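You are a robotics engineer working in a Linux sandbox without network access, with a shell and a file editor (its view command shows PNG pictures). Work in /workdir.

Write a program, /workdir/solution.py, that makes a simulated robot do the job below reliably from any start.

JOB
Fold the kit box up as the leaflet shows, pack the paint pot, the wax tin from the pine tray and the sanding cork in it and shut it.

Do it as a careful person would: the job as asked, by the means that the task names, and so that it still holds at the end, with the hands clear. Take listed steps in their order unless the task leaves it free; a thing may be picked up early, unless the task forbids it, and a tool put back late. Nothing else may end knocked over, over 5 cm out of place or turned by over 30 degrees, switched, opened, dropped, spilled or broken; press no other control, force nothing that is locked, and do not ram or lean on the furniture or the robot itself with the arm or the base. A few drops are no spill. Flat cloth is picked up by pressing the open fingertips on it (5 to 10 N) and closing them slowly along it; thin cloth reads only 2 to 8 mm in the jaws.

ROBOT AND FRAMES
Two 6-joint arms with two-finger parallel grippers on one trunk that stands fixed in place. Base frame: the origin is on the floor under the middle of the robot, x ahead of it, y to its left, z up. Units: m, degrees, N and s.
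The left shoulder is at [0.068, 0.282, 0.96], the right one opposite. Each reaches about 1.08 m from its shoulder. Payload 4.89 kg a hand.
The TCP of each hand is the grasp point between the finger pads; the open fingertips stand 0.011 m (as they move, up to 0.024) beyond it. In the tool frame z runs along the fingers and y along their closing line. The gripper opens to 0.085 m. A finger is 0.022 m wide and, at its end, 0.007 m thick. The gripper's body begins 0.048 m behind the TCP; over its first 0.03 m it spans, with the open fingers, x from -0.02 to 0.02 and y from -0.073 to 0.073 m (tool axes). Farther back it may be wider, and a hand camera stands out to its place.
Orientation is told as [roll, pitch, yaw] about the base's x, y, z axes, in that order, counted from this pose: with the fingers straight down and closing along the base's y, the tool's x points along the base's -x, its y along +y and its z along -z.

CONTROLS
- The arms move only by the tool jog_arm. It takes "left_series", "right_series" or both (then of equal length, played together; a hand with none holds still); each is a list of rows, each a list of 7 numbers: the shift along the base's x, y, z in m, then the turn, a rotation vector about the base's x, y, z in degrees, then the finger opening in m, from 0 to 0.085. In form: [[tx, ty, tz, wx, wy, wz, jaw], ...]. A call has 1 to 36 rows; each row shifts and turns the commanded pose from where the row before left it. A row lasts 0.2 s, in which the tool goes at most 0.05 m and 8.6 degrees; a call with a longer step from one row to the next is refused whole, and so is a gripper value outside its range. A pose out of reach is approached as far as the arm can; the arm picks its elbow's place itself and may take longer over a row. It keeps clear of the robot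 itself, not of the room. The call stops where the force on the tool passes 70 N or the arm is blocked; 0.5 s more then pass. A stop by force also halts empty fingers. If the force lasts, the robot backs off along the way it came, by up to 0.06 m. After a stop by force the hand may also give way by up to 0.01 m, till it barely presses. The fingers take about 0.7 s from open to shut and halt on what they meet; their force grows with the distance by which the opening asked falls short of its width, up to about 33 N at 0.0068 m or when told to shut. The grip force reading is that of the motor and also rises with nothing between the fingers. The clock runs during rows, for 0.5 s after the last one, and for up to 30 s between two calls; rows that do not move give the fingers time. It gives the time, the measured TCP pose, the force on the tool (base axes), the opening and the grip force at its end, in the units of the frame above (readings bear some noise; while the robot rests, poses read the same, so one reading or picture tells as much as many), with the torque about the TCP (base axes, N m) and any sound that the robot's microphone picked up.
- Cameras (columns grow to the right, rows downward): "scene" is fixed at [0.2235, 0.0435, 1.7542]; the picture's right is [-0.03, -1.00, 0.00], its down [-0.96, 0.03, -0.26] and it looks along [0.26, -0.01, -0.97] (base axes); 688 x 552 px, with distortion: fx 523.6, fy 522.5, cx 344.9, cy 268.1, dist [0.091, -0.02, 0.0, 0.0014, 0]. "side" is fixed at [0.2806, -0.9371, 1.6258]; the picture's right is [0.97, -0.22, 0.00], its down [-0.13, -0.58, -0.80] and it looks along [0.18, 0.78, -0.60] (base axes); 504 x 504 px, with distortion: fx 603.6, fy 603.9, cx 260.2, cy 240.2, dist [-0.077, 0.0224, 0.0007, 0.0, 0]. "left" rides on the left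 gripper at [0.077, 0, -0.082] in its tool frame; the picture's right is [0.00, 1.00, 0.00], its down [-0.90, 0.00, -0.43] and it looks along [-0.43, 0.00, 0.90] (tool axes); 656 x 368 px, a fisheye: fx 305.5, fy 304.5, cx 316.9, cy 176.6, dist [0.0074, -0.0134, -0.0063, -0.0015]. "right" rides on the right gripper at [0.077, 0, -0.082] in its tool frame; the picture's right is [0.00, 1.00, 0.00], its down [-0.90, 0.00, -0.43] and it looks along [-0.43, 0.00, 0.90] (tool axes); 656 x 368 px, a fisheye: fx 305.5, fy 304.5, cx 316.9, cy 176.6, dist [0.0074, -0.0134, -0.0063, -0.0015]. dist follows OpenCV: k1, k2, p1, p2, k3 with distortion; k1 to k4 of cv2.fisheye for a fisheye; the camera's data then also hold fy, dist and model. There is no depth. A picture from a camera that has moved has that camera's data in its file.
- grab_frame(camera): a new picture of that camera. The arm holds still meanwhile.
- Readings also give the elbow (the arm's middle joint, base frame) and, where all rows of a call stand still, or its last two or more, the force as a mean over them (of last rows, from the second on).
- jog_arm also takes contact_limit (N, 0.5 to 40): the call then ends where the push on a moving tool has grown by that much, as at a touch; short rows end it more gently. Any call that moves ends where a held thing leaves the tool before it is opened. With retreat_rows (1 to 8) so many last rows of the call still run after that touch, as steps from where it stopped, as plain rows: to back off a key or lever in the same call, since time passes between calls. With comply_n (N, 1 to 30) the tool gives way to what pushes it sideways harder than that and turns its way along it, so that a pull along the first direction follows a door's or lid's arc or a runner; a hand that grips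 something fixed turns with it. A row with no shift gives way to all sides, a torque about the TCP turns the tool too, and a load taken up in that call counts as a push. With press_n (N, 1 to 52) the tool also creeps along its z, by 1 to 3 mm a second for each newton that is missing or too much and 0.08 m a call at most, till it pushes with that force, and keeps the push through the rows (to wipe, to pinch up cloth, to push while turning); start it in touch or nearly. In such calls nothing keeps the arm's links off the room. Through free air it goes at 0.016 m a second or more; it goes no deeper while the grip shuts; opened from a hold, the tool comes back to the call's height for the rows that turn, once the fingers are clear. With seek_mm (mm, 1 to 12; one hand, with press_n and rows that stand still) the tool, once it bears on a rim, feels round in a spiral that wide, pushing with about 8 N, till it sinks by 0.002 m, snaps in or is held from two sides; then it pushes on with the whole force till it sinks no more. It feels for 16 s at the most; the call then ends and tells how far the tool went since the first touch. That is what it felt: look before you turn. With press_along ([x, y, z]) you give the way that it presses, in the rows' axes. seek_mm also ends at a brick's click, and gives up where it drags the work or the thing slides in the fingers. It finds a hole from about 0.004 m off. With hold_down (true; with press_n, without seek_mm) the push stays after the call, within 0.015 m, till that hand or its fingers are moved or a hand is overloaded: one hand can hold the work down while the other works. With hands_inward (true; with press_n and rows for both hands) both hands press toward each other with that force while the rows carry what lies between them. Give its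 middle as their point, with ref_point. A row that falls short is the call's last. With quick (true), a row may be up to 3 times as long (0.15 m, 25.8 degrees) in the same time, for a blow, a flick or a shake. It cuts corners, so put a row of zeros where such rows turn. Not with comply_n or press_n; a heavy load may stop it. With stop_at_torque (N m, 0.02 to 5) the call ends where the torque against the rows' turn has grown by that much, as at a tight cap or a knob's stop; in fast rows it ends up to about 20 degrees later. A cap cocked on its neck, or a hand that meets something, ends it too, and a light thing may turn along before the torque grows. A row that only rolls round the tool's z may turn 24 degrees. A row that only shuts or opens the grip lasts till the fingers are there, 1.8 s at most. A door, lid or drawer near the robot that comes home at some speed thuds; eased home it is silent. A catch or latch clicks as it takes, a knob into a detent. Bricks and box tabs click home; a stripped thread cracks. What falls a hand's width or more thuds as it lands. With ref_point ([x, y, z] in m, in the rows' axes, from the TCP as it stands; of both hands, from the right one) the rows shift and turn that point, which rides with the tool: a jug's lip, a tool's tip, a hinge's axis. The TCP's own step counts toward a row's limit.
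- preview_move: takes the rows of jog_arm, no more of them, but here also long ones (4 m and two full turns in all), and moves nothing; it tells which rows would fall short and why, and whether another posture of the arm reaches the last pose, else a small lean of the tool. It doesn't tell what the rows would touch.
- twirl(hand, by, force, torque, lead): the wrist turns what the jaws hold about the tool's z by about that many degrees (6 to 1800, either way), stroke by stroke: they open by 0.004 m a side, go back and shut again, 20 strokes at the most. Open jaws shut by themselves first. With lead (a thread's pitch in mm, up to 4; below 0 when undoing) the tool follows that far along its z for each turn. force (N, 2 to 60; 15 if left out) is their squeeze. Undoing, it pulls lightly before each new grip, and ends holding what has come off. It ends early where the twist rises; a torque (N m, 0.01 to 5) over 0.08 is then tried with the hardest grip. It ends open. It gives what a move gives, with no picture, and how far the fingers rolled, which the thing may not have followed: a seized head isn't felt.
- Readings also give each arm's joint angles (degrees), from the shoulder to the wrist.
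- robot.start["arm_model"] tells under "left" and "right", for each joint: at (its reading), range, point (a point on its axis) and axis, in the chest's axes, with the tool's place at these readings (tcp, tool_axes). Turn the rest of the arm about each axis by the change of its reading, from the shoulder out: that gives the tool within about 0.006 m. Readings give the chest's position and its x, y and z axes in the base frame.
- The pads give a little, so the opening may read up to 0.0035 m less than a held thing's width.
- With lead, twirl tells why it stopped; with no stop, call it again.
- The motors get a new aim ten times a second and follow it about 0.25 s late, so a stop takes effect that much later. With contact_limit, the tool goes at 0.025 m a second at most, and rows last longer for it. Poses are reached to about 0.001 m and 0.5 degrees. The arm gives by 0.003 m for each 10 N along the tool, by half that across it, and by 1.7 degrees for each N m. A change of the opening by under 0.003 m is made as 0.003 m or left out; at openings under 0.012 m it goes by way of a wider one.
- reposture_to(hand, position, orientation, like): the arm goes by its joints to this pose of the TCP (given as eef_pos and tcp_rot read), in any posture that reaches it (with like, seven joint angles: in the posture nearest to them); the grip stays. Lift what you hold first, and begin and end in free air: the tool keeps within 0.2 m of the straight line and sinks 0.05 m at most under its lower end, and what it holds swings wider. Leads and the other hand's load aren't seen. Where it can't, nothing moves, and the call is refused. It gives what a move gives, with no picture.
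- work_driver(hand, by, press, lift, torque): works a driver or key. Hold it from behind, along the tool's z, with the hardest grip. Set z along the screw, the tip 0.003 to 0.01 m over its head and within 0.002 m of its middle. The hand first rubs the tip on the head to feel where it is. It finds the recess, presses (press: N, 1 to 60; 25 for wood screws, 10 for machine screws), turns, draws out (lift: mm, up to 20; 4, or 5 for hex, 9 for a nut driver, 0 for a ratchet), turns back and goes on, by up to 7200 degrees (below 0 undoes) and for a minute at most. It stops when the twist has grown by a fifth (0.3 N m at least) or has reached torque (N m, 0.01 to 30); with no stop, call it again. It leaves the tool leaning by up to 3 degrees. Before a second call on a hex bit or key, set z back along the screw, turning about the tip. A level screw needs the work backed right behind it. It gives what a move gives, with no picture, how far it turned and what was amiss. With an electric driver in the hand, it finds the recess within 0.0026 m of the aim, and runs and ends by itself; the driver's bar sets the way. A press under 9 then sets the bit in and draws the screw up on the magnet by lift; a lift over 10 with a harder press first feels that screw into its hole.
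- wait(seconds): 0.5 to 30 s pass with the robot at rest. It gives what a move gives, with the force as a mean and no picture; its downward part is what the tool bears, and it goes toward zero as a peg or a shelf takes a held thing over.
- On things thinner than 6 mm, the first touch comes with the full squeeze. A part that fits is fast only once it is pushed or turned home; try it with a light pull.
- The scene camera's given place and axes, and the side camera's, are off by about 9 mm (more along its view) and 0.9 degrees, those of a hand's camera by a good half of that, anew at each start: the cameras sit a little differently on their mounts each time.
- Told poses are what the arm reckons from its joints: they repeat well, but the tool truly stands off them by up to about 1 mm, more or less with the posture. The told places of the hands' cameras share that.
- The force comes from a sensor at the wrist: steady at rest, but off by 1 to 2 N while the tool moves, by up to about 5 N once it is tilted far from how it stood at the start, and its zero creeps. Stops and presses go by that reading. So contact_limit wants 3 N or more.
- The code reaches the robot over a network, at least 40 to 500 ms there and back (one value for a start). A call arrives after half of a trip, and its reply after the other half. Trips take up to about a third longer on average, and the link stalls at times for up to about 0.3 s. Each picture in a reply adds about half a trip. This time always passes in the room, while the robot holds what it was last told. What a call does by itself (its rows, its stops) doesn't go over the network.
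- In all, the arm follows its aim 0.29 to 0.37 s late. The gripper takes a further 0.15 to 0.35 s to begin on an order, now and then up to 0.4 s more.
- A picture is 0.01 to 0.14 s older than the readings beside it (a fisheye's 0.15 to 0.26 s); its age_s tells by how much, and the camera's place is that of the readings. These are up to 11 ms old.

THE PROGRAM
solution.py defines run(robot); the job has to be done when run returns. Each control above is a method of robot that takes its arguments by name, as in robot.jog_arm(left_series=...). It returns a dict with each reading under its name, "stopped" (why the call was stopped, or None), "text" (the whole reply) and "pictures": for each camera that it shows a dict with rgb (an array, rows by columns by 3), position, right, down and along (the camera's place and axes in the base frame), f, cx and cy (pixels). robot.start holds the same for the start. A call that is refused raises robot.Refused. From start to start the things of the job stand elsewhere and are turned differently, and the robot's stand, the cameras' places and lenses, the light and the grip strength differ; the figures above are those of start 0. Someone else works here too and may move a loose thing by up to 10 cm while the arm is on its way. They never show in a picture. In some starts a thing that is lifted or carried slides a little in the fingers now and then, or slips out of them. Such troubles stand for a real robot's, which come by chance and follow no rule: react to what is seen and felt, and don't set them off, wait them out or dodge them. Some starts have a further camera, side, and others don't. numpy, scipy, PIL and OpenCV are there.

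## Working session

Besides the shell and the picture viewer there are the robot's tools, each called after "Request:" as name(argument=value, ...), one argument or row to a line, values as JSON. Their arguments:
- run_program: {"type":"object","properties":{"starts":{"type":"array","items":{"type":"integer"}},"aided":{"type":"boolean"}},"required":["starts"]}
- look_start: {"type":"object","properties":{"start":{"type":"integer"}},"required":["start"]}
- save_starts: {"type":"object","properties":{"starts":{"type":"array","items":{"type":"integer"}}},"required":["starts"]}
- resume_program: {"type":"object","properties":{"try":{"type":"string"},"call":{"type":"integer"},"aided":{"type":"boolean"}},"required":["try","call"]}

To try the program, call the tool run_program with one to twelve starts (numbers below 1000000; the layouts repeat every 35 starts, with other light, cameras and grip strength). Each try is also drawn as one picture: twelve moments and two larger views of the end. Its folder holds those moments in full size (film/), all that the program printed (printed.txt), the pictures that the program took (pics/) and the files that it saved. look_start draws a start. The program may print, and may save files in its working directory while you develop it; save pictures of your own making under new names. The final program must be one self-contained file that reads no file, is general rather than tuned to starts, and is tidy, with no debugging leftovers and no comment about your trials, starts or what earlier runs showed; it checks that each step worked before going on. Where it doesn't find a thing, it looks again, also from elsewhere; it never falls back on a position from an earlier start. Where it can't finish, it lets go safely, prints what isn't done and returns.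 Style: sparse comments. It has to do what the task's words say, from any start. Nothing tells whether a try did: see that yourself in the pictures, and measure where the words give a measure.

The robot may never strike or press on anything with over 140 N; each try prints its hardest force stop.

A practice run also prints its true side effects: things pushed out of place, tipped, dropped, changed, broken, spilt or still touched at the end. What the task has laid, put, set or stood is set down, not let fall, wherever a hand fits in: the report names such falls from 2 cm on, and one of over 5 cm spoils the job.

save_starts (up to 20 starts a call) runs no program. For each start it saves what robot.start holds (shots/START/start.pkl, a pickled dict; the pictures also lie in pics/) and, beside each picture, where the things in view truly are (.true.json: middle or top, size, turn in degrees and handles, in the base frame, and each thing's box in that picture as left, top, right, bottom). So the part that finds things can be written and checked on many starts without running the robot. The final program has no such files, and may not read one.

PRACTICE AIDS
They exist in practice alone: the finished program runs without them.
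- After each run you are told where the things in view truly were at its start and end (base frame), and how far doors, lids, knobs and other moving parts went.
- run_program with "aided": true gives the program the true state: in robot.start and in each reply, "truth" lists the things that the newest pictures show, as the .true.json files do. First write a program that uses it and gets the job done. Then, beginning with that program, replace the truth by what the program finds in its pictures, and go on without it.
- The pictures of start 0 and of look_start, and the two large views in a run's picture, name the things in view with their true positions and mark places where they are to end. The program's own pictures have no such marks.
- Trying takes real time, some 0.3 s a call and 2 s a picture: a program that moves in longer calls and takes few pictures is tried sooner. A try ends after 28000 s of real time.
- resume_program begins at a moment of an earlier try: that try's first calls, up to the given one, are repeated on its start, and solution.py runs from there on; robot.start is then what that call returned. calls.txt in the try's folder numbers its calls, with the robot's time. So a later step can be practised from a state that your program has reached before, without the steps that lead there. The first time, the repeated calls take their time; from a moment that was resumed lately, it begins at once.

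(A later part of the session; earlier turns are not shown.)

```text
truly, parts that move: kit box left side turns from 90 (shut) to 0 (open) degrees: -0 at the start, -0 to 144.7 on the way, 89.3 at the end; kit box left back ear turns from 90 (shut) to 0 (open) degrees: 0 at the start, -14.3 to 156.1 on the way, 89.5 at the end; kit box left front ear turns from 90 (shut) to 0 (open) degrees: -0 at the start, -14.3 to 155.9 on the way, 89.6 at the end; kit box back wall turns from 90 (shut) to 0 (open) degrees: -0 at the start, -0.2 to 90.5 on the way, 87.9 at the end; kit box lid flap turns from 90 (shut) to 0 (open) degrees: 0 at the start, 0 to 110 on the way, 87.3 at the end; kit box left lid wing turns from 90 (shut) to 0 (open) degrees: 0 at the start, 0 to 146.6 on the way, 88 at the end; kit box right lid wing turns from 90 (shut) to 0 (open) degrees: 0 at the start, 0 to 146.6 on the way, 88 at the end; kit box front wall turns from 90 (shut) to 0 (open) degrees: -0 at the start, -0 to 90.5 on the way, 89.5 at the end
The box is folded, packed and shut.

start 7011: the program ran to its end; ended at 891 s after 468 calls; force stops 0; side effects: none; picture: runs/054_start7011/film.png
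truly, at the start (base frame, m): kit box middle [0.396, 0.184, 0.741], turned -123.0 degrees; paint pot middle [0.314, -0.063, 0.756], turned -134.0 degrees; kit box inside top [0.397, 0.184, 0.742], turned -123.0 degrees; wax tin middle [0.369, -0.116, 0.754], turned -134.0 degrees; sanding cork middle [0.425, -0.17, 0.754], turned -134.0 degrees; kit box left back ear middle [0.536, 0.223, 0.741], turned to 0.0 degrees (shut 90.0, open 0.0); kit box left lid wing middle [0.612, 0.162, 0.741], turned to 0.0 degrees (shut 90.0, open 0.0); kit box left side middle [0.456, 0.276, 0.741], turned to -0.0 degrees (shut 90.0, open 0.0); pine tray middle [0.37, -0.117, 0.746], turned -134.0 degrees; kit box lid middle [0.553, 0.08, 0.741], turned to 0.0 degrees (shut 90.0, open 0.0); kit box back wall middle [0.476, 0.131, 0.741], turned to -0.0 degrees (shut 90.0, open 0.0); kit box lid flap middle [0.627, 0.032, 0.741], turned to 0.0 degrees (shut 90.0, open 0.0); kit box right lid wing middle [0.501, -0.005, 0.741], turned to 0.0 degrees (shut 90.0, open 0.0); yellow t-shirt middle [0.889, 0.306, 0.775], its own corners (two of the hem, then the upper outer ends) [[0.913, 0.246, 0.741], [0.866, 0.297, 0.741], [0.9, 0.412, 0.741], [0.928, 0.33, 0.741]], the middle of its top edge [0.91, 0.322, 0.817], 17% lying open; kit box left front ear middle [0.376, 0.329, 0.741], turned to -0.0 degrees (shut 90.0, open 0.0); box leaflet middle [0.844, -0.025, 0.873], turned -89.0 degrees
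truly, at the end (base frame, m): kit box middle [0.429, 0.175, 0.741], turned -180.0 degrees; paint pot middle [0.46, 0.203, 0.754], turned 146.0 degrees; kit box inside top [0.429, 0.174, 0.742], turned -180.0 degrees; wax tin middle [0.459, 0.143, 0.752], turned 146.0 degrees; sanding cork middle [0.398, 0.174, 0.752], turned 90.0 degrees; kit box wall top middle [0.429, 0.242, 0.794], turned to 84.8 degrees (shut 90.0, open 0.0); kit box lid flap middle [0.429, 0.236, 0.772], turned to 87.9 degrees (shut 90.0, open 0.0); kit box front wall middle [0.429, 0.245, 0.768], turned to 89.5 degrees (shut 90.0, open 0.0); kit box inner wall middle [0.429, 0.239, 0.768], turned to 94.4 degrees (shut 90.0, open 0.0); kit box left front ear middle [0.484, 0.242, 0.768], turned to 89.6 degrees (shut 90.0, open 0.0); kit box right front ear middle [0.375, 0.242, 0.768], turned to 89.6 degrees (shut 90.0, open 0.0); kit box lid middle [0.429, 0.169, 0.794], turned to 92.0 degrees (shut 90.0, open 0.0); kit box left lid wing middle [0.51, 0.173, 0.774], turned to 88.0 degrees (shut 90.0, open 0.0); kit box right lid wing middle [0.348, 0.173, 0.774], turned to 88.0 degrees (shut 90.0, open 0.0); kit box left side middle [0.513, 0.175, 0.768], turned to 89.2 degrees (shut 90.0, open 0.0); kit box right side middle [0.345, 0.175, 0.768], turned to 89.2 degrees (shut 90.0, open 0.0)
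truly, parts that move: kit box left back ear turns from 90 (shut) to 0 (open) degrees: 0 at the start, -17.1 to 154.5 on the way, 89.5 at the end; kit box left lid wing turns from 90 (shut) to 0 (open) degrees: 0 at the start, 0 to 144.6 on the way, 88 at the end; kit box left side turns from 90 (shut) to 0 (open) degrees: -0 at the start, -0 to 145.4 on the way, 89.2 at the end; kit box lid turns from 90 (shut) to 0 (open) degrees: 0 at the start, -2.2 to 92 on the way, 92 at the end; kit box back wall turns from 90 (shut) to 0 (open) degrees: -0 at the start, -0.1 to 90.5 on the way, 87.7 at the end; kit box lid flap turns from 90 (shut) to 0 (open) degrees: 0 at the start, 0 to 109.9 on the way, 87.9 at the end; kit box right lid wing turns from 90 (shut) to 0 (open) degrees: 0 at the start, 0 to 145.7 on the way, 88 at the end; kit box left front ear turns from 90 (shut) to 0 (open) degrees: -0 at the start, -17.2 to 155.9 on the way, 89.6 at the end
The box is folded, packed and shut.

start 7014: the program ran to its end; ended at 699 s after 311 calls; force stops 0; side effects: none; picture: runs/054_start7014/film.png
truly, at the start (base frame, m): kit box middle [0.54, 0.322, 0.741], turned -23.0 degrees; paint pot middle [0.463, 0.038, 0.756], turned -161.0 degrees; kit box inside top [0.54, 0.324, 0.742], turned -23.0 degrees; wax tin middle [0.488, -0.034, 0.754], turned -161.0 degrees; sanding cork middle [0.513, -0.107, 0.754], turned -161.0 degrees; pine tray middle [0.488, -0.036, 0.746], turned -161.0 degrees; kit box left side middle [0.438, 0.366, 0.741], turned to -0.0 degrees (shut 90.0, open 0.0); kit box left front ear middle [0.401, 0.277, 0.741], turned to -0.0 degrees (shut 90.0, open 0.0); kit box front wall middle [0.501, 0.234, 0.741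], turned to -0.0 degrees (shut 90.0, open 0.0); kit box left back ear middle [0.477, 0.454, 0.741], turned to 0.0 degrees (shut 90.0, open 0.0); kit box back wall middle [0.578, 0.411, 0.741], turned to -0.0 degrees (shut 90.0, open 0.0); kit box wall top middle [0.49, 0.208, 0.741], turned to -0.0 degrees (shut 90.0, open 0.0); kit box inner wall middle [0.479, 0.181, 0.741], turned to 0.0 degrees (shut 90.0, open 0.0); kit box right side middle [0.641, 0.279, 0.741], turned to -0.0 degrees (shut 90.0, open 0.0); kit box right front ear middle [0.602, 0.19, 0.741], turned to -0.0 degrees (shut 90.0, open 0.0); kit box right back ear middle [0.678, 0.367, 0.741], turned to 0.0 degrees (shut 90.0, open 0.0)
truly, at the end (base frame, m): kit box middle [0.506, 0.196, 0.741], turned -88.0 degrees; paint pot middle [0.463, 0.038, 0.756], turned -161.0 degrees; kit box inside top [0.508, 0.196, 0.742], turned -88.0 degrees; wax tin middle [0.488, -0.034, 0.754], turned -161.0 degrees; sanding cork middle [0.513, -0.107, 0.754], turned -161.0 degrees; kit box inner wall middle [0.419, 0.194, 0.805], turned to 80.7 degrees (shut 90.0, open 0.0); kit box left side middle [0.504, 0.282, 0.768], turned to 86.4 degrees (shut 90.0, open 0.0); kit box left front ear middle [0.437, 0.25, 0.769], turned to 88.4 degrees (shut 90.0, open 0.0); kit box wall top middle [0.402, 0.193, 0.784], turned to 1.3 degrees (shut 90.0, open 0.0); kit box left back ear middle [0.573, 0.255, 0.769], turned to 87.7 degrees (shut 90.0, open 0.0); kit box front wall middle [0.42, 0.194, 0.762], turned to 51.3 degrees (shut 90.0, open 0.0); kit box right front ear middle [0.44, 0.138, 0.769], turned to 88.3 degrees (shut 90.0, open 0.0); kit box right back ear middle [0.576, 0.141, 0.769], turned to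 88.6 degrees (shut 90.0, open 0.0); kit box back wall middle [0.603, 0.199, 0.741], turned to -0.0 degrees (shut 90.0, open 0.0); kit box right side middle [0.509, 0.111, 0.768], turned to 85.7 degrees (shut 90.0, open 0.0); kit box left lid wing middle [0.696, 0.302, 0.741], turned to 0.0 degrees (shut 90.0, open 0.0)
truly, parts that move: kit box left side turns from 90 (shut) to 0 (open) degrees: -0 at the start, -0 to 145.4 on the way, 86.4 at the end; kit box left front ear turns from 90 (shut) to 0 (open) degrees: -0 at the start, -17.4 to 155.8 on the way, 88.4 at the end; kit box front wall turns from 90 (shut) to 0 (open) degrees: -0 at the start, -0 to 90.6 on the way, 51.3 at the end; kit box left back ear turns from 90 (shut) to 0 (open) degrees: 0 at the start, -17.3 to 154.7 on the way, 87.7 at the end; kit box back wall turns from 90 (shut) to 0 (open) degrees: -0 at the start, -0 to 0.2 on the way, -0 at the end; kit box wall top turns from 90 (shut) to 0 (open) degrees: -0 at the start, -0.6 to 12.7 on the way, 1.3 at the end; kit box inner wall turns from 90 (shut) to 0 (open) degrees: 0 at the start, 0 to 137.6 on the way, 80.7 at the end; kit box right side turns from 90 (shut) to 0 (open) degrees: -0 at the start, -0 to 144.3 on the way, 85.7 at the end
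Trouble with locking the front wall: the front wall is not in the fingers
Trouble with locking the front wall: the front wall is not in the fingers
Trouble with locking the front wall: the front wall is not in the fingers
Trouble with locking the front wall: the front wall is not in the fingers
Not done: locking the front wall, folding the flap and wings, raising the back wall, packing, shutting the lid.

start 7018: the program ran to its end; ended at 947 s after 488 calls; force stops 0; side effects: none; picture: runs/054_start7018/film.png
truly, at the start (base frame, m): kit box middle [0.385, 0.144, 0.741], turned 10.0 degrees; paint pot middle [0.29, -0.078, 0.756], turned -119.0 degrees; kit box inside top [0.385, 0.146, 0.742], turned 10.0 degrees; wax tin middle [0.356, -0.115, 0.754], turned -119.0 degrees; sanding cork middle [0.424, -0.154, 0.754], turned -119.0 degrees; box leaflet middle [0.842, -0.014, 0.873], turned -97.0 degrees; kit box right side middle [0.494, 0.163, 0.741], turned to -0.0 degrees (shut 90.0, open 0.0); kit box right back ear middle [0.478, 0.257, 0.741], turned to 0.0 degrees (shut 90.0, open 0.0); kit box right front ear middle [0.509, 0.067, 0.741], turned to -0.0 degrees (shut 90.0, open 0.0); kit box back wall middle [0.369, 0.239, 0.741], turned to -0.0 degrees (shut 90.0, open 0.0); kit box right lid wing middle [0.452, 0.351, 0.741], turned to 0.0 degrees (shut 90.0, open 0.0); pine tray middle [0.358, -0.116, 0.746], turned -119.0 degrees; kit box inner wall middle [0.411, -0.007, 0.741], turned to 0.0 degrees (shut 90.0, open 0.0); kit box front wall middle [0.401, 0.049, 0.741], turned to -0.0 degrees (shut 90.0, open 0.0); kit box lid middle [0.354, 0.33, 0.741], turned to 0.0 degrees (shut 90.0, open 0.0); kit box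 wall top middle [0.406, 0.021, 0.741], turned to -0.0 degrees (shut 90.0, open 0.0)
truly, at the end (base frame, m): kit box middle [0.431, 0.173, 0.741], turned -180.0 degrees; kit box inside top [0.431, 0.172, 0.742], turned -180.0 degrees; sanding cork middle [0.4, 0.172, 0.752], turned 90.0 degrees; kit box wall top middle [0.431, 0.241, 0.794], turned to 84.3 degrees (shut 90.0, open 0.0); kit box lid flap middle [0.431, 0.235, 0.773], turned to 88.1 degrees (shut 90.0, open 0.0); kit box front wall middle [0.431, 0.243, 0.768], turned to 89.5 degrees (shut 90.0, open 0.0); kit box inner wall middle [0.431, 0.238, 0.768], turned to 94.9 degrees (shut 90.0, open 0.0); kit box right front ear middle [0.377, 0.241, 0.768], turned to 89.6 degrees (shut 90.0, open 0.0); kit box left front ear middle [0.486, 0.241, 0.768], turned to 89.6 degrees (shut 90.0, open 0.0); kit box lid middle [0.431, 0.168, 0.795], turned to 91.7 degrees (shut 90.0, open 0.0); kit box right lid wing middle [0.351, 0.171, 0.774], turned to 88.0 degrees (shut 90.0, open 0.0); kit box left lid wing middle [0.512, 0.172, 0.774], turned to 88.0 degrees (shut 90.0, open 0.0); kit box right side middle [0.348, 0.173, 0.768], turned to 89.2 degrees (shut 90.0, open 0.0); kit box left side middle [0.515, 0.174, 0.768], turned to 89.2 degrees (shut 90.0, open 0.0); kit box back wall middle [0.432, 0.103, 0.768], turned to 87.7 degrees (shut 90.0, open 0.0); kit box right back ear middle [0.376, 0.106, 0.768], turned to 89.5 degrees (shut 90.0, open 0.0)
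truly, parts that move: kit box right side turns from 90 (shut) to 0 (open) degrees: -0 at the start, -0 to 147 on the way, 89.2 at the end; kit box right back ear turns from 90 (shut) to 0 (open) degrees: 0 at the start, -22 to 153.2 on the way, 89.5 at the end; kit box right front ear turns from 90 (shut) to 0 (open) degrees: -0 at the start, -22 to 156.2 on the way, 89.6 at the end; kit box back wall turns from 90 (shut) to 0 (open) degrees: -0 at the start, -0.5 to 90.5 on the way, 87.7 at the end; kit box right lid wing turns from 90 (shut) to 0 (open) degrees: 0 at the start, 0 to 147.7 on the way, 88 at the end; kit box inner wall turns from 90 (shut) to 0 (open) degrees: 0 at the start, 0 to 127.2 on the way, 94.9 at the end; kit box front wall turns from 90 (shut) to 0 (open) degrees: -0 at the start, -0 to 90.5 on the way, 89.5 at the end; kit box lid turns from 90 (shut) to 0 (open) degrees: 0 at the start, -1.8 to 91.7 on the way, 91.7 at the end
The box is folded, packed and shut.

start 7019: the program ran to its end; ended at 889 s after 472 calls; force stops 0; side effects: none; picture: runs/054_start7019/film.png
truly, at the start (base frame, m): kit box middle [0.409, 0.291, 0.741], turned -45.0 degrees; paint pot middle [0.333, -0.113, 0.756], turned -95.0 degrees; kit box inside top [0.41, 0.292, 0.742], turned -45.0 degrees; wax tin middle [0.409, -0.12, 0.754], turned -95.0 degrees; sanding cork middle [0.487, -0.126, 0.754], turned -95.0 degrees; kit box right lid wing middle [0.616, 0.357, 0.741], turned to 0.0 degrees (shut 90.0, open 0.0); kit box right back ear middle [0.554, 0.282, 0.741], turned to 0.0 degrees (shut 90.0, open 0.0); kit box lid middle [0.542, 0.425, 0.741], turned to 0.0 degrees (shut 90.0, open 0.0); pine tray middle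 [0.411, -0.12, 0.746], turned -95.0 degrees; kit box back wall middle [0.477, 0.359, 0.741], turned to -0.0 degrees (shut 90.0, open 0.0); kit box lid flap middle [0.604, 0.488, 0.741], turned to 0.0 degrees (shut 90.0, open 0.0); kit box right side middle [0.487, 0.214, 0.741], turned to -0.0 degrees (shut 90.0, open 0.0); kit box left lid wing middle [0.473, 0.498, 0.741], turned to 0.0 degrees (shut 90.0, open 0.0); yellow t-shirt middle [0.939, 0.356, 0.775], its own corners (two of the hem, then the upper outer ends) [[0.963, 0.296, 0.741], [0.916, 0.347, 0.741], [0.95, 0.462, 0.741], [0.978, 0.38, 0.741]], the middle of its top edge [0.96, 0.372, 0.817], 17% lying open; kit box left back ear middle [0.399, 0.436, 0.741], turned to 0.0 degrees (shut 90.0, open 0.0); kit box right front ear middle [0.419, 0.145, 0.741], turned to -0.0 degrees (shut 90.0, open 0.0)
truly, at the end (base frame, m): kit box middle [0.429, 0.174, 0.741], turned -180.0 degrees; paint pot middle [0.46, 0.202, 0.754], turned 175.0 degrees; kit box inside top [0.429, 0.173, 0.742], turned -180.0 degrees; wax tin middle [0.458, 0.141, 0.752], turned 175.0 degrees; sanding cork middle [0.395, 0.172, 0.752], turned 90.0 degrees; kit box wall top middle [0.428, 0.242, 0.794], turned to 83.2 degrees (shut 90.0, open 0.0); kit box lid flap middle [0.428, 0.235, 0.772], turned to 87.9 degrees (shut 90.0, open 0.0); kit box front wall middle [0.428, 0.244, 0.768], turned to 89.5 degrees (shut 90.0, open 0.0); kit box inner wall middle [0.428, 0.239, 0.768], turned to 96.0 degrees (shut 90.0, open 0.0); kit box left front ear middle [0.483, 0.242, 0.768], turned to 89.6 degrees (shut 90.0, open 0.0); kit box right front ear middle [0.374, 0.241, 0.768], turned to 89.6 degrees (shut 90.0, open 0.0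); kit box lid middle [0.429, 0.169, 0.794], turned to 92.0 degrees (shut 90.0, open 0.0); kit box left lid wing middle [0.509, 0.173, 0.774], turned to 88.0 degrees (shut 90.0, open 0.0); kit box right lid wing middle [0.348, 0.172, 0.774], turned to 88.0 degrees (shut 90.0, open 0.0); kit box left side middle [0.513, 0.175, 0.768], turned to 89.2 degrees (shut 90.0, open 0.0); kit box right side middle [0.345, 0.174, 0.768], turned to 89.2 degrees (shut 90.0, open 0.0)
truly, parts that move: kit box right lid wing turns from 90 (shut) to 0 (open) degrees: 0 at the start, 0 to 146.1 on the way, 88 at the end; kit box right back ear turns from 90 (shut) to 0 (open) degrees: 0 at the start, -19.4 to 153.9 on the way, 89.6 at the end; kit box lid turns from 90 (shut) to 0 (open) degrees: 0 at the start, -3.5 to 92 on the way, 92 at the end; kit box back wall turns from 90 (shut) to 0 (open) degrees: -0 at the start, -0.1 to 90.5 on the way, 87.8 at the end; kit box lid flap turns from 90 (shut) to 0 (open) degrees: 0 at the start, 0 to 108.9 on the way, 87.9 at the end; kit box right side turns from 90 (shut) to 0 (open) degrees: -0 at the start, -0 to 146.1 on the way, 89.2 at the end; kit box left lid wing turns from 90 (shut) to 0 (open) degrees: 0 at the start, 0 to 145.6 on the way, 88 at the end; kit box left back ear turns from 90 (shut) to 0 (open) degrees: 0 at the start, -18.4 to 155.6 on the way, 89.6 at the end
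The box is folded, packed and shut.

start 7023: the program ran to its end; ended at 1236 s after 508 calls; force stops 0; side effects: none; picture: runs/054_start7023/film.png
truly, at the start (base frame, m): kit box middle [0.446, 0.189, 0.741], turned 53.0 degrees; paint pot middle [0.318, -0.009, 0.756], turned -102.0 degrees; kit box inside top [0.445, 0.19, 0.742], turned 53.0 degrees; wax tin middle [0.393, -0.025, 0.754], turned -102.0 degrees; sanding cork middle [0.469, -0.04, 0.754], turned -102.0 degrees; kit box right side middle [0.513, 0.276, 0.741], turned to -0.0 degrees (shut 90.0, open 0.0); kit box right back ear middle [0.437, 0.334, 0.741], turned to 0.0 degrees (shut 90.0, open 0.0); kit box right front ear middle [0.589, 0.217, 0.741], turned to -0.0 degrees (shut 90.0, open 0.0); kit box right lid wing middle [0.355, 0.385, 0.741], turned to 0.0 degrees (shut 90.0, open 0.0); pine tray middle [0.395, -0.025, 0.746], turned -102.0 degrees; kit box left front ear middle [0.456, 0.043, 0.741], turned to -0.0 degrees (shut 90.0, open 0.0); yellow t-shirt middle [0.889, 0.357, 0.775], its own corners (two of the hem, then the upper outer ends) [[0.913, 0.297, 0.741], [0.866, 0.347, 0.741], [0.899, 0.462, 0.741], [0.928, 0.381, 0.741]], the middle of its top edge [0.91, 0.372, 0.817], 17% lying open; kit box inner wall middle [0.568, 0.095, 0.741], turned to 0.0 degrees (shut 90.0, open 0.0); kit box back wall middle [0.37, 0.247, 0.741], turned to -0.0 degrees (shut 90.0, open 0.0); kit box wall top middle [0.545, 0.113, 0.741], turned to -0.0 degrees (shut 90.0, open 0.0); box leaflet middle [0.842, 0.037, 0.873], turned -84.0 degrees
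truly, at the end (base frame, m): kit box middle [0.429, 0.186, 0.741], turned -180.0 degrees; paint pot middle [0.46, 0.213, 0.754], turned 169.0 degrees; kit box inside top [0.429, 0.184, 0.742], turned -180.0 degrees; wax tin middle [0.459, 0.152, 0.752], turned 169.0 degrees; sanding cork middle [0.395, 0.183, 0.752], turned 91.0 degrees; kit box wall top middle [0.429, 0.253, 0.794], turned to 85.4 degrees (shut 90.0, open 0.0); kit box front wall middle [0.429, 0.255, 0.768], turned to 89.5 degrees (shut 90.0, open 0.0); kit box lid flap middle [0.429, 0.247, 0.77], turned to 87.1 degrees (shut 90.0, open 0.0); kit box inner wall middle [0.429, 0.25, 0.768], turned to 93.8 degrees (shut 90.0, open 0.0); kit box left front ear middle [0.483, 0.253, 0.768], turned to 89.6 degrees (shut 90.0, open 0.0); kit box right front ear middle [0.374, 0.253, 0.768], turned to 89.6 degrees (shut 90.0, open 0.0); kit box lid middle [0.429, 0.18, 0.793], turned to 92.8 degrees (shut 90.0, open 0.0); kit box left lid wing middle [0.509, 0.183, 0.773], turned to 88.0 degrees (shut 90.0, open 0.0); kit box right lid wing middle [0.348, 0.183, 0.773], turned to 88.0 degrees (shut 90.0, open 0.0); kit box left side middle [0.513, 0.186, 0.768], turned to 89.3 degrees (shut 90.0, open 0.0); kit box right side middle [0.345, 0.185, 0.768], turned to 89.3 degrees (shut 90.0, open 0.0)
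truly, parts that move: kit box right side turns from 90 (shut) to 0 (open) degrees: -0 at the start, -0 to 145.2 on the way, 89.3 at the end; kit box right back ear turns from 90 (shut) to 0 (open) degrees: 0 at the start, -16.8 to 155.2 on the way, 89.5 at the end; kit box right front ear turns from 90 (shut) to 0 (open) degrees: -0 at the start, -16.9 to 154.1 on the way, 89.6 at the end; kit box right lid wing turns from 90 (shut) to 0 (open) degrees: 0 at the start, 0 to 146.8 on the way, 88 at the end; kit box left front ear turns from 90 (shut) to 0 (open) degrees: -0 at the start, -14 to 155.2 on the way, 89.6 at the end; kit box inner wall turns from 90 (shut) to 0 (open) degrees: 0 at the start, 0 to 125.2 on the way, 93.8 at the end; kit box back wall turns from 90 (shut) to 0 (open) degrees: -0 at the start, -0.1 to 90.5 on the way, 87.7 at the end; kit box wall top turns from 90 (shut) to 0 (open) degrees: -0 at the start, -0 to 89.6 on the way, 85.4 at the end
The box is folded, packed and shut.

start 7025: the program ran to its end; ended at 221 s after 116 calls; force stops 0; side effects: none; picture: runs/054_start7025/film.png
truly, at the start (base frame, m): kit box middle [0.474, 0.264, 0.741], turned 30.0 degrees; paint pot middle [0.294, 0.056, 0.756], turned -163.0 degrees; kit box inside top [0.473, 0.265, 0.742], turned 30.0 degrees; wax tin middle [0.315, -0.017, 0.754], turned -163.0 degrees; sanding cork middle [0.338, -0.092, 0.754], turned -163.0 degrees; kit box inner wall middle [0.551, 0.131, 0.741], turned to 0.0 degrees (shut 90.0, open 0.0); kit box wall top middle [0.537, 0.156, 0.741], turned to -0.0 degrees (shut 90.0, open 0.0); kit box left front ear middle [0.428, 0.125, 0.741], turned to -0.0 degrees (shut 90.0, open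 0.0); kit box right lid wing middle [0.464, 0.481, 0.741], turned to 0.0 degrees (shut 90.0, open 0.0); kit box front wall middle [0.523, 0.181, 0.741], turned to -0.0 degrees (shut 90.0, open 0.0); kit box right back ear middle [0.521, 0.402, 0.741], turned to 0.0 degrees (shut 90.0, open 0.0); box leaflet middle [0.853, 0.063, 0.873], turned -89.0 degrees; pine tray middle [0.316, -0.019, 0.746], turned -163.0 degrees; kit box right side middle [0.569, 0.319, 0.741], turned to -0.0 degrees (shut 90.0, open 0.0); kit box right front ear middle [0.617, 0.236, 0.741], turned to -0.0 degrees (shut 90.0, open 0.0); kit box lid middle [0.379, 0.427, 0.741], turned to 0.0 degrees (shut 90.0, open 0.0)
truly, at the end (base frame, m): kit box middle [0.428, 0.254, 0.741], turned -88.0 degrees; paint pot middle [0.294, 0.056, 0.756], turned -163.0 degrees; kit box inside top [0.43, 0.254, 0.742], turned -88.0 degrees; wax tin middle [0.315, -0.017, 0.754], turned -163.0 degrees; sanding cork middle [0.338, -0.092, 0.754], turned -163.0 degrees; kit box left side middle [0.424, 0.364, 0.741], turned to 0.0 degrees (shut 90.0, open 0.0); kit box left back ear middle [0.519, 0.367, 0.741], turned to 0.0 degrees (shut 90.0, open 0.0); kit box left front ear middle [0.328, 0.36, 0.741], turned to 0.0 degrees (shut 90.0, open 0.0); kit box back wall middle [0.525, 0.258, 0.741], turned to -0.0 degrees (shut 90.0, open 0.0); kit box front wall middle [0.332, 0.25, 0.741], turned to 0.1 degrees (shut 90.0, open 0.0); kit box wall top middle [0.303, 0.249, 0.741], turned to -0.0 degrees (shut 90.0, open 0.0); kit box left lid wing middle [0.617, 0.362, 0.741], turned to 0.0 degrees (shut 90.0, open 0.0); kit box inner wall middle [0.275, 0.248, 0.741], turned to -0.0 degrees (shut 90.0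, open 0.0); kit box lid middle [0.617, 0.261, 0.741], turned to 0.0 degrees (shut 90.0, open 0.0); kit box right side middle [0.433, 0.144, 0.741], turned to -0.0 degrees (shut 90.0, open 0.0); kit box right back ear middle [0.528, 0.148, 0.741], turned to 0.4 degrees (shut 90.0, open 0.0)
truly, parts that move: kit box inner wall turns from 90 (shut) to 0 (open) degrees: 0 at the start, 0 to 0 on the way, -0 at the end; kit box wall top turns from 90 (shut) to 0 (open) degrees: -0 at the start, -0 to -0 on the way, -0 at the end; kit box left front ear turns from 90 (shut) to 0 (open) degrees: -0 at the start, -0 to -0 on the way, 0 at the end; kit box right lid wing turns from 90 (shut) to 0 (open) degrees: 0 at the start, 0 to 0.1 on the way, 0.1 at the end; kit box front wall turns from 90 (shut) to 0 (open) degrees: -0 at the start, -0 to 0.1 on the way, 0.1 at the end; kit box right back ear turns from 90 (shut) to 0 (open) degrees: 0 at the start, 0 to 0.4 on the way, 0.4 at the end; kit box right side turns from 90 (shut) to 0 (open) degrees: -0 at the start, -0 to -0 on the way, -0 at the end; kit box right front ear turns from 90 (shut) to 0 (open) degrees: -0 at the start, -0 to -0 on the way, 0 at the end
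Trouble with laying it out: the hand fell short by 25 mm
Trouble with laying it out: the hand fell short by 34 mm
Trouble with laying it out: the hand fell short by 31 mm
Trouble with laying it out: the hand fell short by 19 mm
Not done: laying it out, raising the sides, turning the ears in, locking the front wall, folding the flap and wings, raising the back wall, packing, shutting the lid.

start 7028: the program ran to its end; ended at 926 s after 467 calls; force stops 0; side effects: none; picture: runs/054_start7028/film.png
truly, at the start (base frame, m): kit box middle [0.407, 0.132, 0.741], turned -119.0 degrees; paint pot middle [0.503, -0.138, 0.756], turned 65.0 degrees; kit box inside top [0.408, 0.131, 0.742], turned -119.0 degrees; wax tin middle [0.434, -0.106, 0.754], turned 65.0 degrees; sanding cork middle [0.363, -0.073, 0.754], turned 65.0 degrees; kit box left back ear middle [0.544, 0.181, 0.741], turned to 0.0 degrees (shut 90.0, open 0.0); kit box left side middle [0.46, 0.228, 0.741], turned to -0.0 degrees (shut 90.0, open 0.0); kit box back wall middle [0.491, 0.085, 0.741], turned to -0.0 degrees (shut 90.0, open 0.0); kit box left lid wing middle [0.624, 0.126, 0.741], turned to 0.0 degrees (shut 90.0, open 0.0); kit box left front ear middle [0.376, 0.275, 0.741], turned to -0.0 degrees (shut 90.0, open 0.0); pine tray middle [0.432, -0.105, 0.746], turned 65.0 degrees; kit box lid middle [0.572, 0.04, 0.741], turned to 0.0 degrees (shut 90.0, open 0.0); kit box right lid wing middle [0.526, -0.049, 0.741], turned to 0.0 degrees (shut 90.0, open 0.0); kit box front wall middle [0.323, 0.179, 0.741], turned to -0.0 degrees (shut 90.0, open 0.0); kit box wall top middle [0.297, 0.193, 0.741], turned to -0.0 degrees (shut 90.0, open 0.0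); kit box right back ear middle [0.437, -0.01, 0.741], turned to 0.0 degrees (shut 90.0, open 0.0)
truly, at the end (base frame, m): kit box middle [0.432, 0.174, 0.741], turned -180.0 degrees; paint pot middle [0.464, 0.204, 0.754], turned -25.0 degrees; kit box inside top [0.432, 0.173, 0.742], turned -180.0 degrees; wax tin middle [0.462, 0.141, 0.752], turned -25.0 degrees; sanding cork middle [0.402, 0.175, 0.752], turned -90.0 degrees; kit box wall top middle [0.432, 0.241, 0.794], turned to 84.4 degrees (shut 90.0, open 0.0); kit box lid flap middle [0.432, 0.235, 0.773], turned to 88.2 degrees (shut 90.0, open 0.0); kit box front wall middle [0.432, 0.244, 0.768], turned to 89.5 degrees (shut 90.0, open 0.0); kit box inner wall middle [0.432, 0.239, 0.768], turned to 94.8 degrees (shut 90.0, open 0.0); kit box right front ear middle [0.377, 0.241, 0.768], turned to 89.6 degrees (shut 90.0, open 0.0); kit box left front ear middle [0.486, 0.242, 0.768], turned to 89.6 degrees (shut 90.0, open 0.0); kit box lid middle [0.432, 0.168, 0.795], turned to 91.6 degrees (shut 90.0, open 0.0); kit box right lid wing middle [0.351, 0.172, 0.775], turned to 88.0 degrees (shut 90.0, open 0.0); kit box left lid wing middle [0.513, 0.172, 0.775], turned to 88.0 degrees (shut 90.0, open 0.0); kit box right side middle [0.348, 0.173, 0.768], turned to 89.2 degrees (shut 90.0, open 0.0); kit box left side middle [0.516, 0.174, 0.768], turned to 89.2 degrees (shut 90.0, open 0.0)
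truly, parts that move: kit box left back ear turns from 90 (shut) to 0 (open) degrees: 0 at the start, -16.9 to 154.8 on the way, 89.5 at the end; kit box left side turns from 90 (shut) to 0 (open) degrees: -0 at the start, -0 to 145.3 on the way, 89.2 at the end; kit box back wall turns from 90 (shut) to 0 (open) degrees: -0 at the start, -0.2 to 90.5 on the way, 87.7 at the end; kit box left lid wing turns from 90 (shut) to 0 (open) degrees: 0 at the start, 0 to 147.3 on the way, 88 at the end; kit box left front ear turns from 90 (shut) to 0 (open) degrees: -0 at the start, -17 to 154.7 on the way, 89.6 at the end; kit box lid turns from 90 (shut) to 0 (open) degrees: 0 at the start, -2.8 to 91.6 on the way, 91.6 at the end; kit box right lid wing turns from 90 (shut) to 0 (open) degrees: 0 at the start, 0 to 147.9 on the way, 88 at the end; kit box front wall turns from 90 (shut) to 0 (open) degrees: -0 at the start, -0 to 90.5 on the way, 89.5 at the end
The box is folded, packed and shut.

start 7032: the program ran to its end; ended at 892 s after 475 calls; force stops 0; side effects: none; picture: runs/054_start7032/film.png
truly, at the start (base frame, m): kit box middle [0.564, 0.189, 0.741], turned 13.0 degrees; paint pot middle [0.534, -0.112, 0.756], turned 109.0 degrees; kit box inside top [0.564, 0.19, 0.742], turned 13.0 degrees; wax tin middle [0.462, -0.137, 0.754], turned 109.0 degrees; sanding cork middle [0.388, -0.162, 0.754], turned 109.0 degrees; pine tray middle [0.46, -0.138, 0.746], turned 109.0 degrees; kit box back wall middle [0.542, 0.283, 0.741], turned to -0.0 degrees (shut 90.0, open 0.0); kit box right side middle [0.671, 0.214, 0.741], turned to -0.0 degrees (shut 90.0, open 0.0); kit box right back ear middle [0.649, 0.307, 0.741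], turned to 0.0 degrees (shut 90.0, open 0.0); kit box front wall middle [0.586, 0.095, 0.741], turned to -0.0 degrees (shut 90.0, open 0.0); kit box left side middle [0.457, 0.164, 0.741], turned to -0.0 degrees (shut 90.0, open 0.0); kit box left back ear middle [0.435, 0.257, 0.741], turned to 0.0 degrees (shut 90.0, open 0.0); kit box wall top middle [0.593, 0.067, 0.741], turned to -0.0 degrees (shut 90.0, open 0.0); kit box inner wall middle [0.6, 0.04, 0.741], turned to 0.0 degrees (shut 90.0, open 0.0); kit box right front ear middle [0.693, 0.12, 0.741], turned to -0.0 degrees (shut 90.0, open 0.0); kit box lid middle [0.521, 0.373, 0.741], turned to 0.0 degrees (shut 90.0, open 0.0)
truly, at the end (base frame, m): kit box middle [0.431, 0.175, 0.741], turned 180.0 degrees; paint pot middle [0.46, 0.202, 0.754], turned 19.0 degrees; kit box inside top [0.431, 0.174, 0.742], turned 180.0 degrees; wax tin middle [0.46, 0.141, 0.752], turned 19.0 degrees; sanding cork middle [0.398, 0.173, 0.752], turned 90.0 degrees; kit box wall top middle [0.431, 0.242, 0.794], turned to 83.3 degrees (shut 90.0, open 0.0); kit box lid flap middle [0.431, 0.236, 0.773], turned to 88.0 degrees (shut 90.0, open 0.0); kit box front wall middle [0.431, 0.245, 0.768], turned to 89.5 degrees (shut 90.0, open 0.0); kit box inner wall middle [0.431, 0.239, 0.768], turned to 95.9 degrees (shut 90.0, open 0.0); kit box right front ear middle [0.376, 0.242, 0.768], turned to 89.6 degrees (shut 90.0, open 0.0); kit box left front ear middle [0.486, 0.242, 0.768], turned to 89.6 degrees (shut 90.0, open 0.0); kit box lid middle [0.431, 0.169, 0.794], turned to 91.8 degrees (shut 90.0, open 0.0); kit box right lid wing middle [0.35, 0.173, 0.774], turned to 88.0 degrees (shut 90.0, open 0.0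); kit box left lid wing middle [0.511, 0.173, 0.774], turned to 88.0 degrees (shut 90.0, open 0.0); kit box right side middle [0.347, 0.175, 0.768], turned to 89.2 degrees (shut 90.0, open 0.0); kit box left side middle [0.515, 0.174, 0.768], turned to 89.2 degrees (shut 90.0, open 0.0)
truly, parts that move: kit box back wall turns from 90 (shut) to 0 (open) degrees: -0 at the start, -0.2 to 90.5 on the way, 87.7 at the end; kit box right side turns from 90 (shut) to 0 (open) degrees: -0 at the start, -0 to 144.2 on the way, 89.2 at the end; kit box right back ear turns from 90 (shut) to 0 (open) degrees: 0 at the start, -13.1 to 154.2 on the way, 89.5 at the end; kit box front wall turns from 90 (shut) to 0 (open) degrees: -0 at the start, -0 to 90.5 on the way, 89.5 at the end; kit box left side turns from 90 (shut) to 0 (open) degrees: -0 at the start, -0 to 146.3 on the way, 89.2 at the end; kit box left back ear turns from 90 (shut) to 0 (open) degrees: 0 at the start, -20.1 to 154 on the way, 89.5 at the end; kit box wall top turns from 90 (shut) to 0 (open) degrees: -0 at the start, -0.2 to 87.7 on the way, 83.3 at the end; kit box inner wall turns from 90 (shut) to 0 (open) degrees: 0 at the start, 0 to 126.8 on the way, 95.9 at the end
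The box is folded, packed and shut.

start 7033: the program ran to its end; ended at 980 s after 467 calls; force stops 0; side effects: none; picture: runs/054_start7033/film.png
truly, at the start (base frame, m): kit box middle [0.529, 0.162, 0.741], turned -126.0 degrees; paint pot middle [0.46, -0.228, 0.756], turned 0.0 degrees; kit box inside top [0.53, 0.161, 0.742], turned -126.0 degrees; wax tin middle [0.46, -0.152, 0.754], turned 0.0 degrees; sanding cork middle [0.46, -0.074, 0.754], turned 0.0 degrees; kit box left back ear middle [0.671, 0.193, 0.741], turned to 0.0 degrees (shut 90.0, open 0.0); kit box left lid wing middle [0.744, 0.128, 0.741], turned to 0.0 degrees (shut 90.0, open 0.0); kit box left side middle [0.595, 0.25, 0.741], turned to -0.0 degrees (shut 90.0, open 0.0); kit box back wall middle [0.607, 0.105, 0.741], turned to -0.0 degrees (shut 90.0, open 0.0); kit box lid middle [0.681, 0.05, 0.741], turned to 0.0 degrees (shut 90.0, open 0.0); kit box left front ear middle [0.517, 0.307, 0.741], turned to -0.0 degrees (shut 90.0, open 0.0); kit box lid flap middle [0.752, -0.003, 0.741], turned to 0.0 degrees (shut 90.0, open 0.0); kit box right back ear middle [0.541, 0.017, 0.741], turned to 0.0 degrees (shut 90.0, open 0.0); kit box front wall middle [0.452, 0.219, 0.741], turned to -0.0 degrees (shut 90.0, open 0.0); kit box right lid wing middle [0.625, -0.033, 0.741], turned to 0.0 degrees (shut 90.0, open 0.0); kit box right side middle [0.464, 0.073, 0.741], turned to -0.0 degrees (shut 90.0, open 0.0)
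truly, at the end (base frame, m): kit box middle [0.431, 0.174, 0.741], turned -180.0 degrees; paint pot middle [0.463, 0.201, 0.754], turned -29.0 degrees; kit box inside top [0.431, 0.172, 0.742], turned -180.0 degrees; wax tin middle [0.46, 0.142, 0.752], turned -34.0 degrees; sanding cork middle [0.398, 0.175, 0.752], turned -90.0 degrees; kit box wall top middle [0.431, 0.241, 0.794], turned to 83.5 degrees (shut 90.0, open 0.0); kit box front wall middle [0.431, 0.243, 0.768], turned to 89.5 degrees (shut 90.0, open 0.0); kit box lid flap middle [0.431, 0.235, 0.771], turned to 87.3 degrees (shut 90.0, open 0.0); kit box inner wall middle [0.431, 0.238, 0.768], turned to 95.7 degrees (shut 90.0, open 0.0); kit box right front ear middle [0.376, 0.241, 0.768], turned to 89.6 degrees (shut 90.0, open 0.0); kit box left front ear middle [0.485, 0.241, 0.768], turned to 89.6 degrees (shut 90.0, open 0.0); kit box lid middle [0.431, 0.168, 0.794], turned to 92.5 degrees (shut 90.0, open 0.0); kit box right lid wing middle [0.35, 0.171, 0.773], turned to 88.0 degrees (shut 90.0, open 0.0); kit box left lid wing middle [0.512, 0.172, 0.773], turned to 88.0 degrees (shut 90.0, open 0.0); kit box right side middle [0.347, 0.173, 0.768], turned to 89.3 degrees (shut 90.0, open 0.0); kit box left side middle [0.515, 0.174, 0.768], turned to 89.3 degrees (shut 90.0, open 0.0)
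truly, parts that move: kit box left back ear turns from 90 (shut) to 0 (open) degrees: 0 at the start, -17 to 154.1 on the way, 89.5 at the end; kit box left lid wing turns from 90 (shut) to 0 (open) degrees: 0 at the start, 0 to 146.5 on the way, 88 at the end; kit box left side turns from 90 (shut) to 0 (open) degrees: -0 at the start, -0 to 145.3 on the way, 89.3 at the end; kit box back wall turns from 90 (shut) to 0 (open) degrees: -0 at the start, -0.1 to 90.5 on the way, 87.7 at the end; kit box lid turns from 90 (shut) to 0 (open) degrees: 0 at the start, -0.9 to 92.5 on the way, 92.5 at the end; kit box left front ear turns from 90 (shut) to 0 (open) degrees: -0 at the start, -17.1 to 154.8 on the way, 89.6 at the end; kit box lid flap turns from 90 (shut) to 0 (open) degrees: 0 at the start, 0 to 109.6 on the way, 87.3 at the end; kit box right back ear turns from 90 (shut) to 0 (open) degrees: 0 at the start, -17.2 to 154.3 on the way, 89.5 at the end
The box is folded, packed and shut.
```

```bash
cd /workdir; wc -l p1.py p2.py p3.py p4.py dev.py; ls runs | tail -20
```

```text
  548 p1.py
  146 p2.py
  432 p3.py
  339 p4.py
   79 dev.py
 1544 total
052_start28
052_start29
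052_start32
052_start33
053_start2000
053_start2003
053_start2011
053_start2022
054_start7001
054_start7005
054_start7008
054_start7011
054_start7014
054_start7018
054_start7019
054_start7023
054_start7025
054_start7028
054_start7032
054_start7033
```

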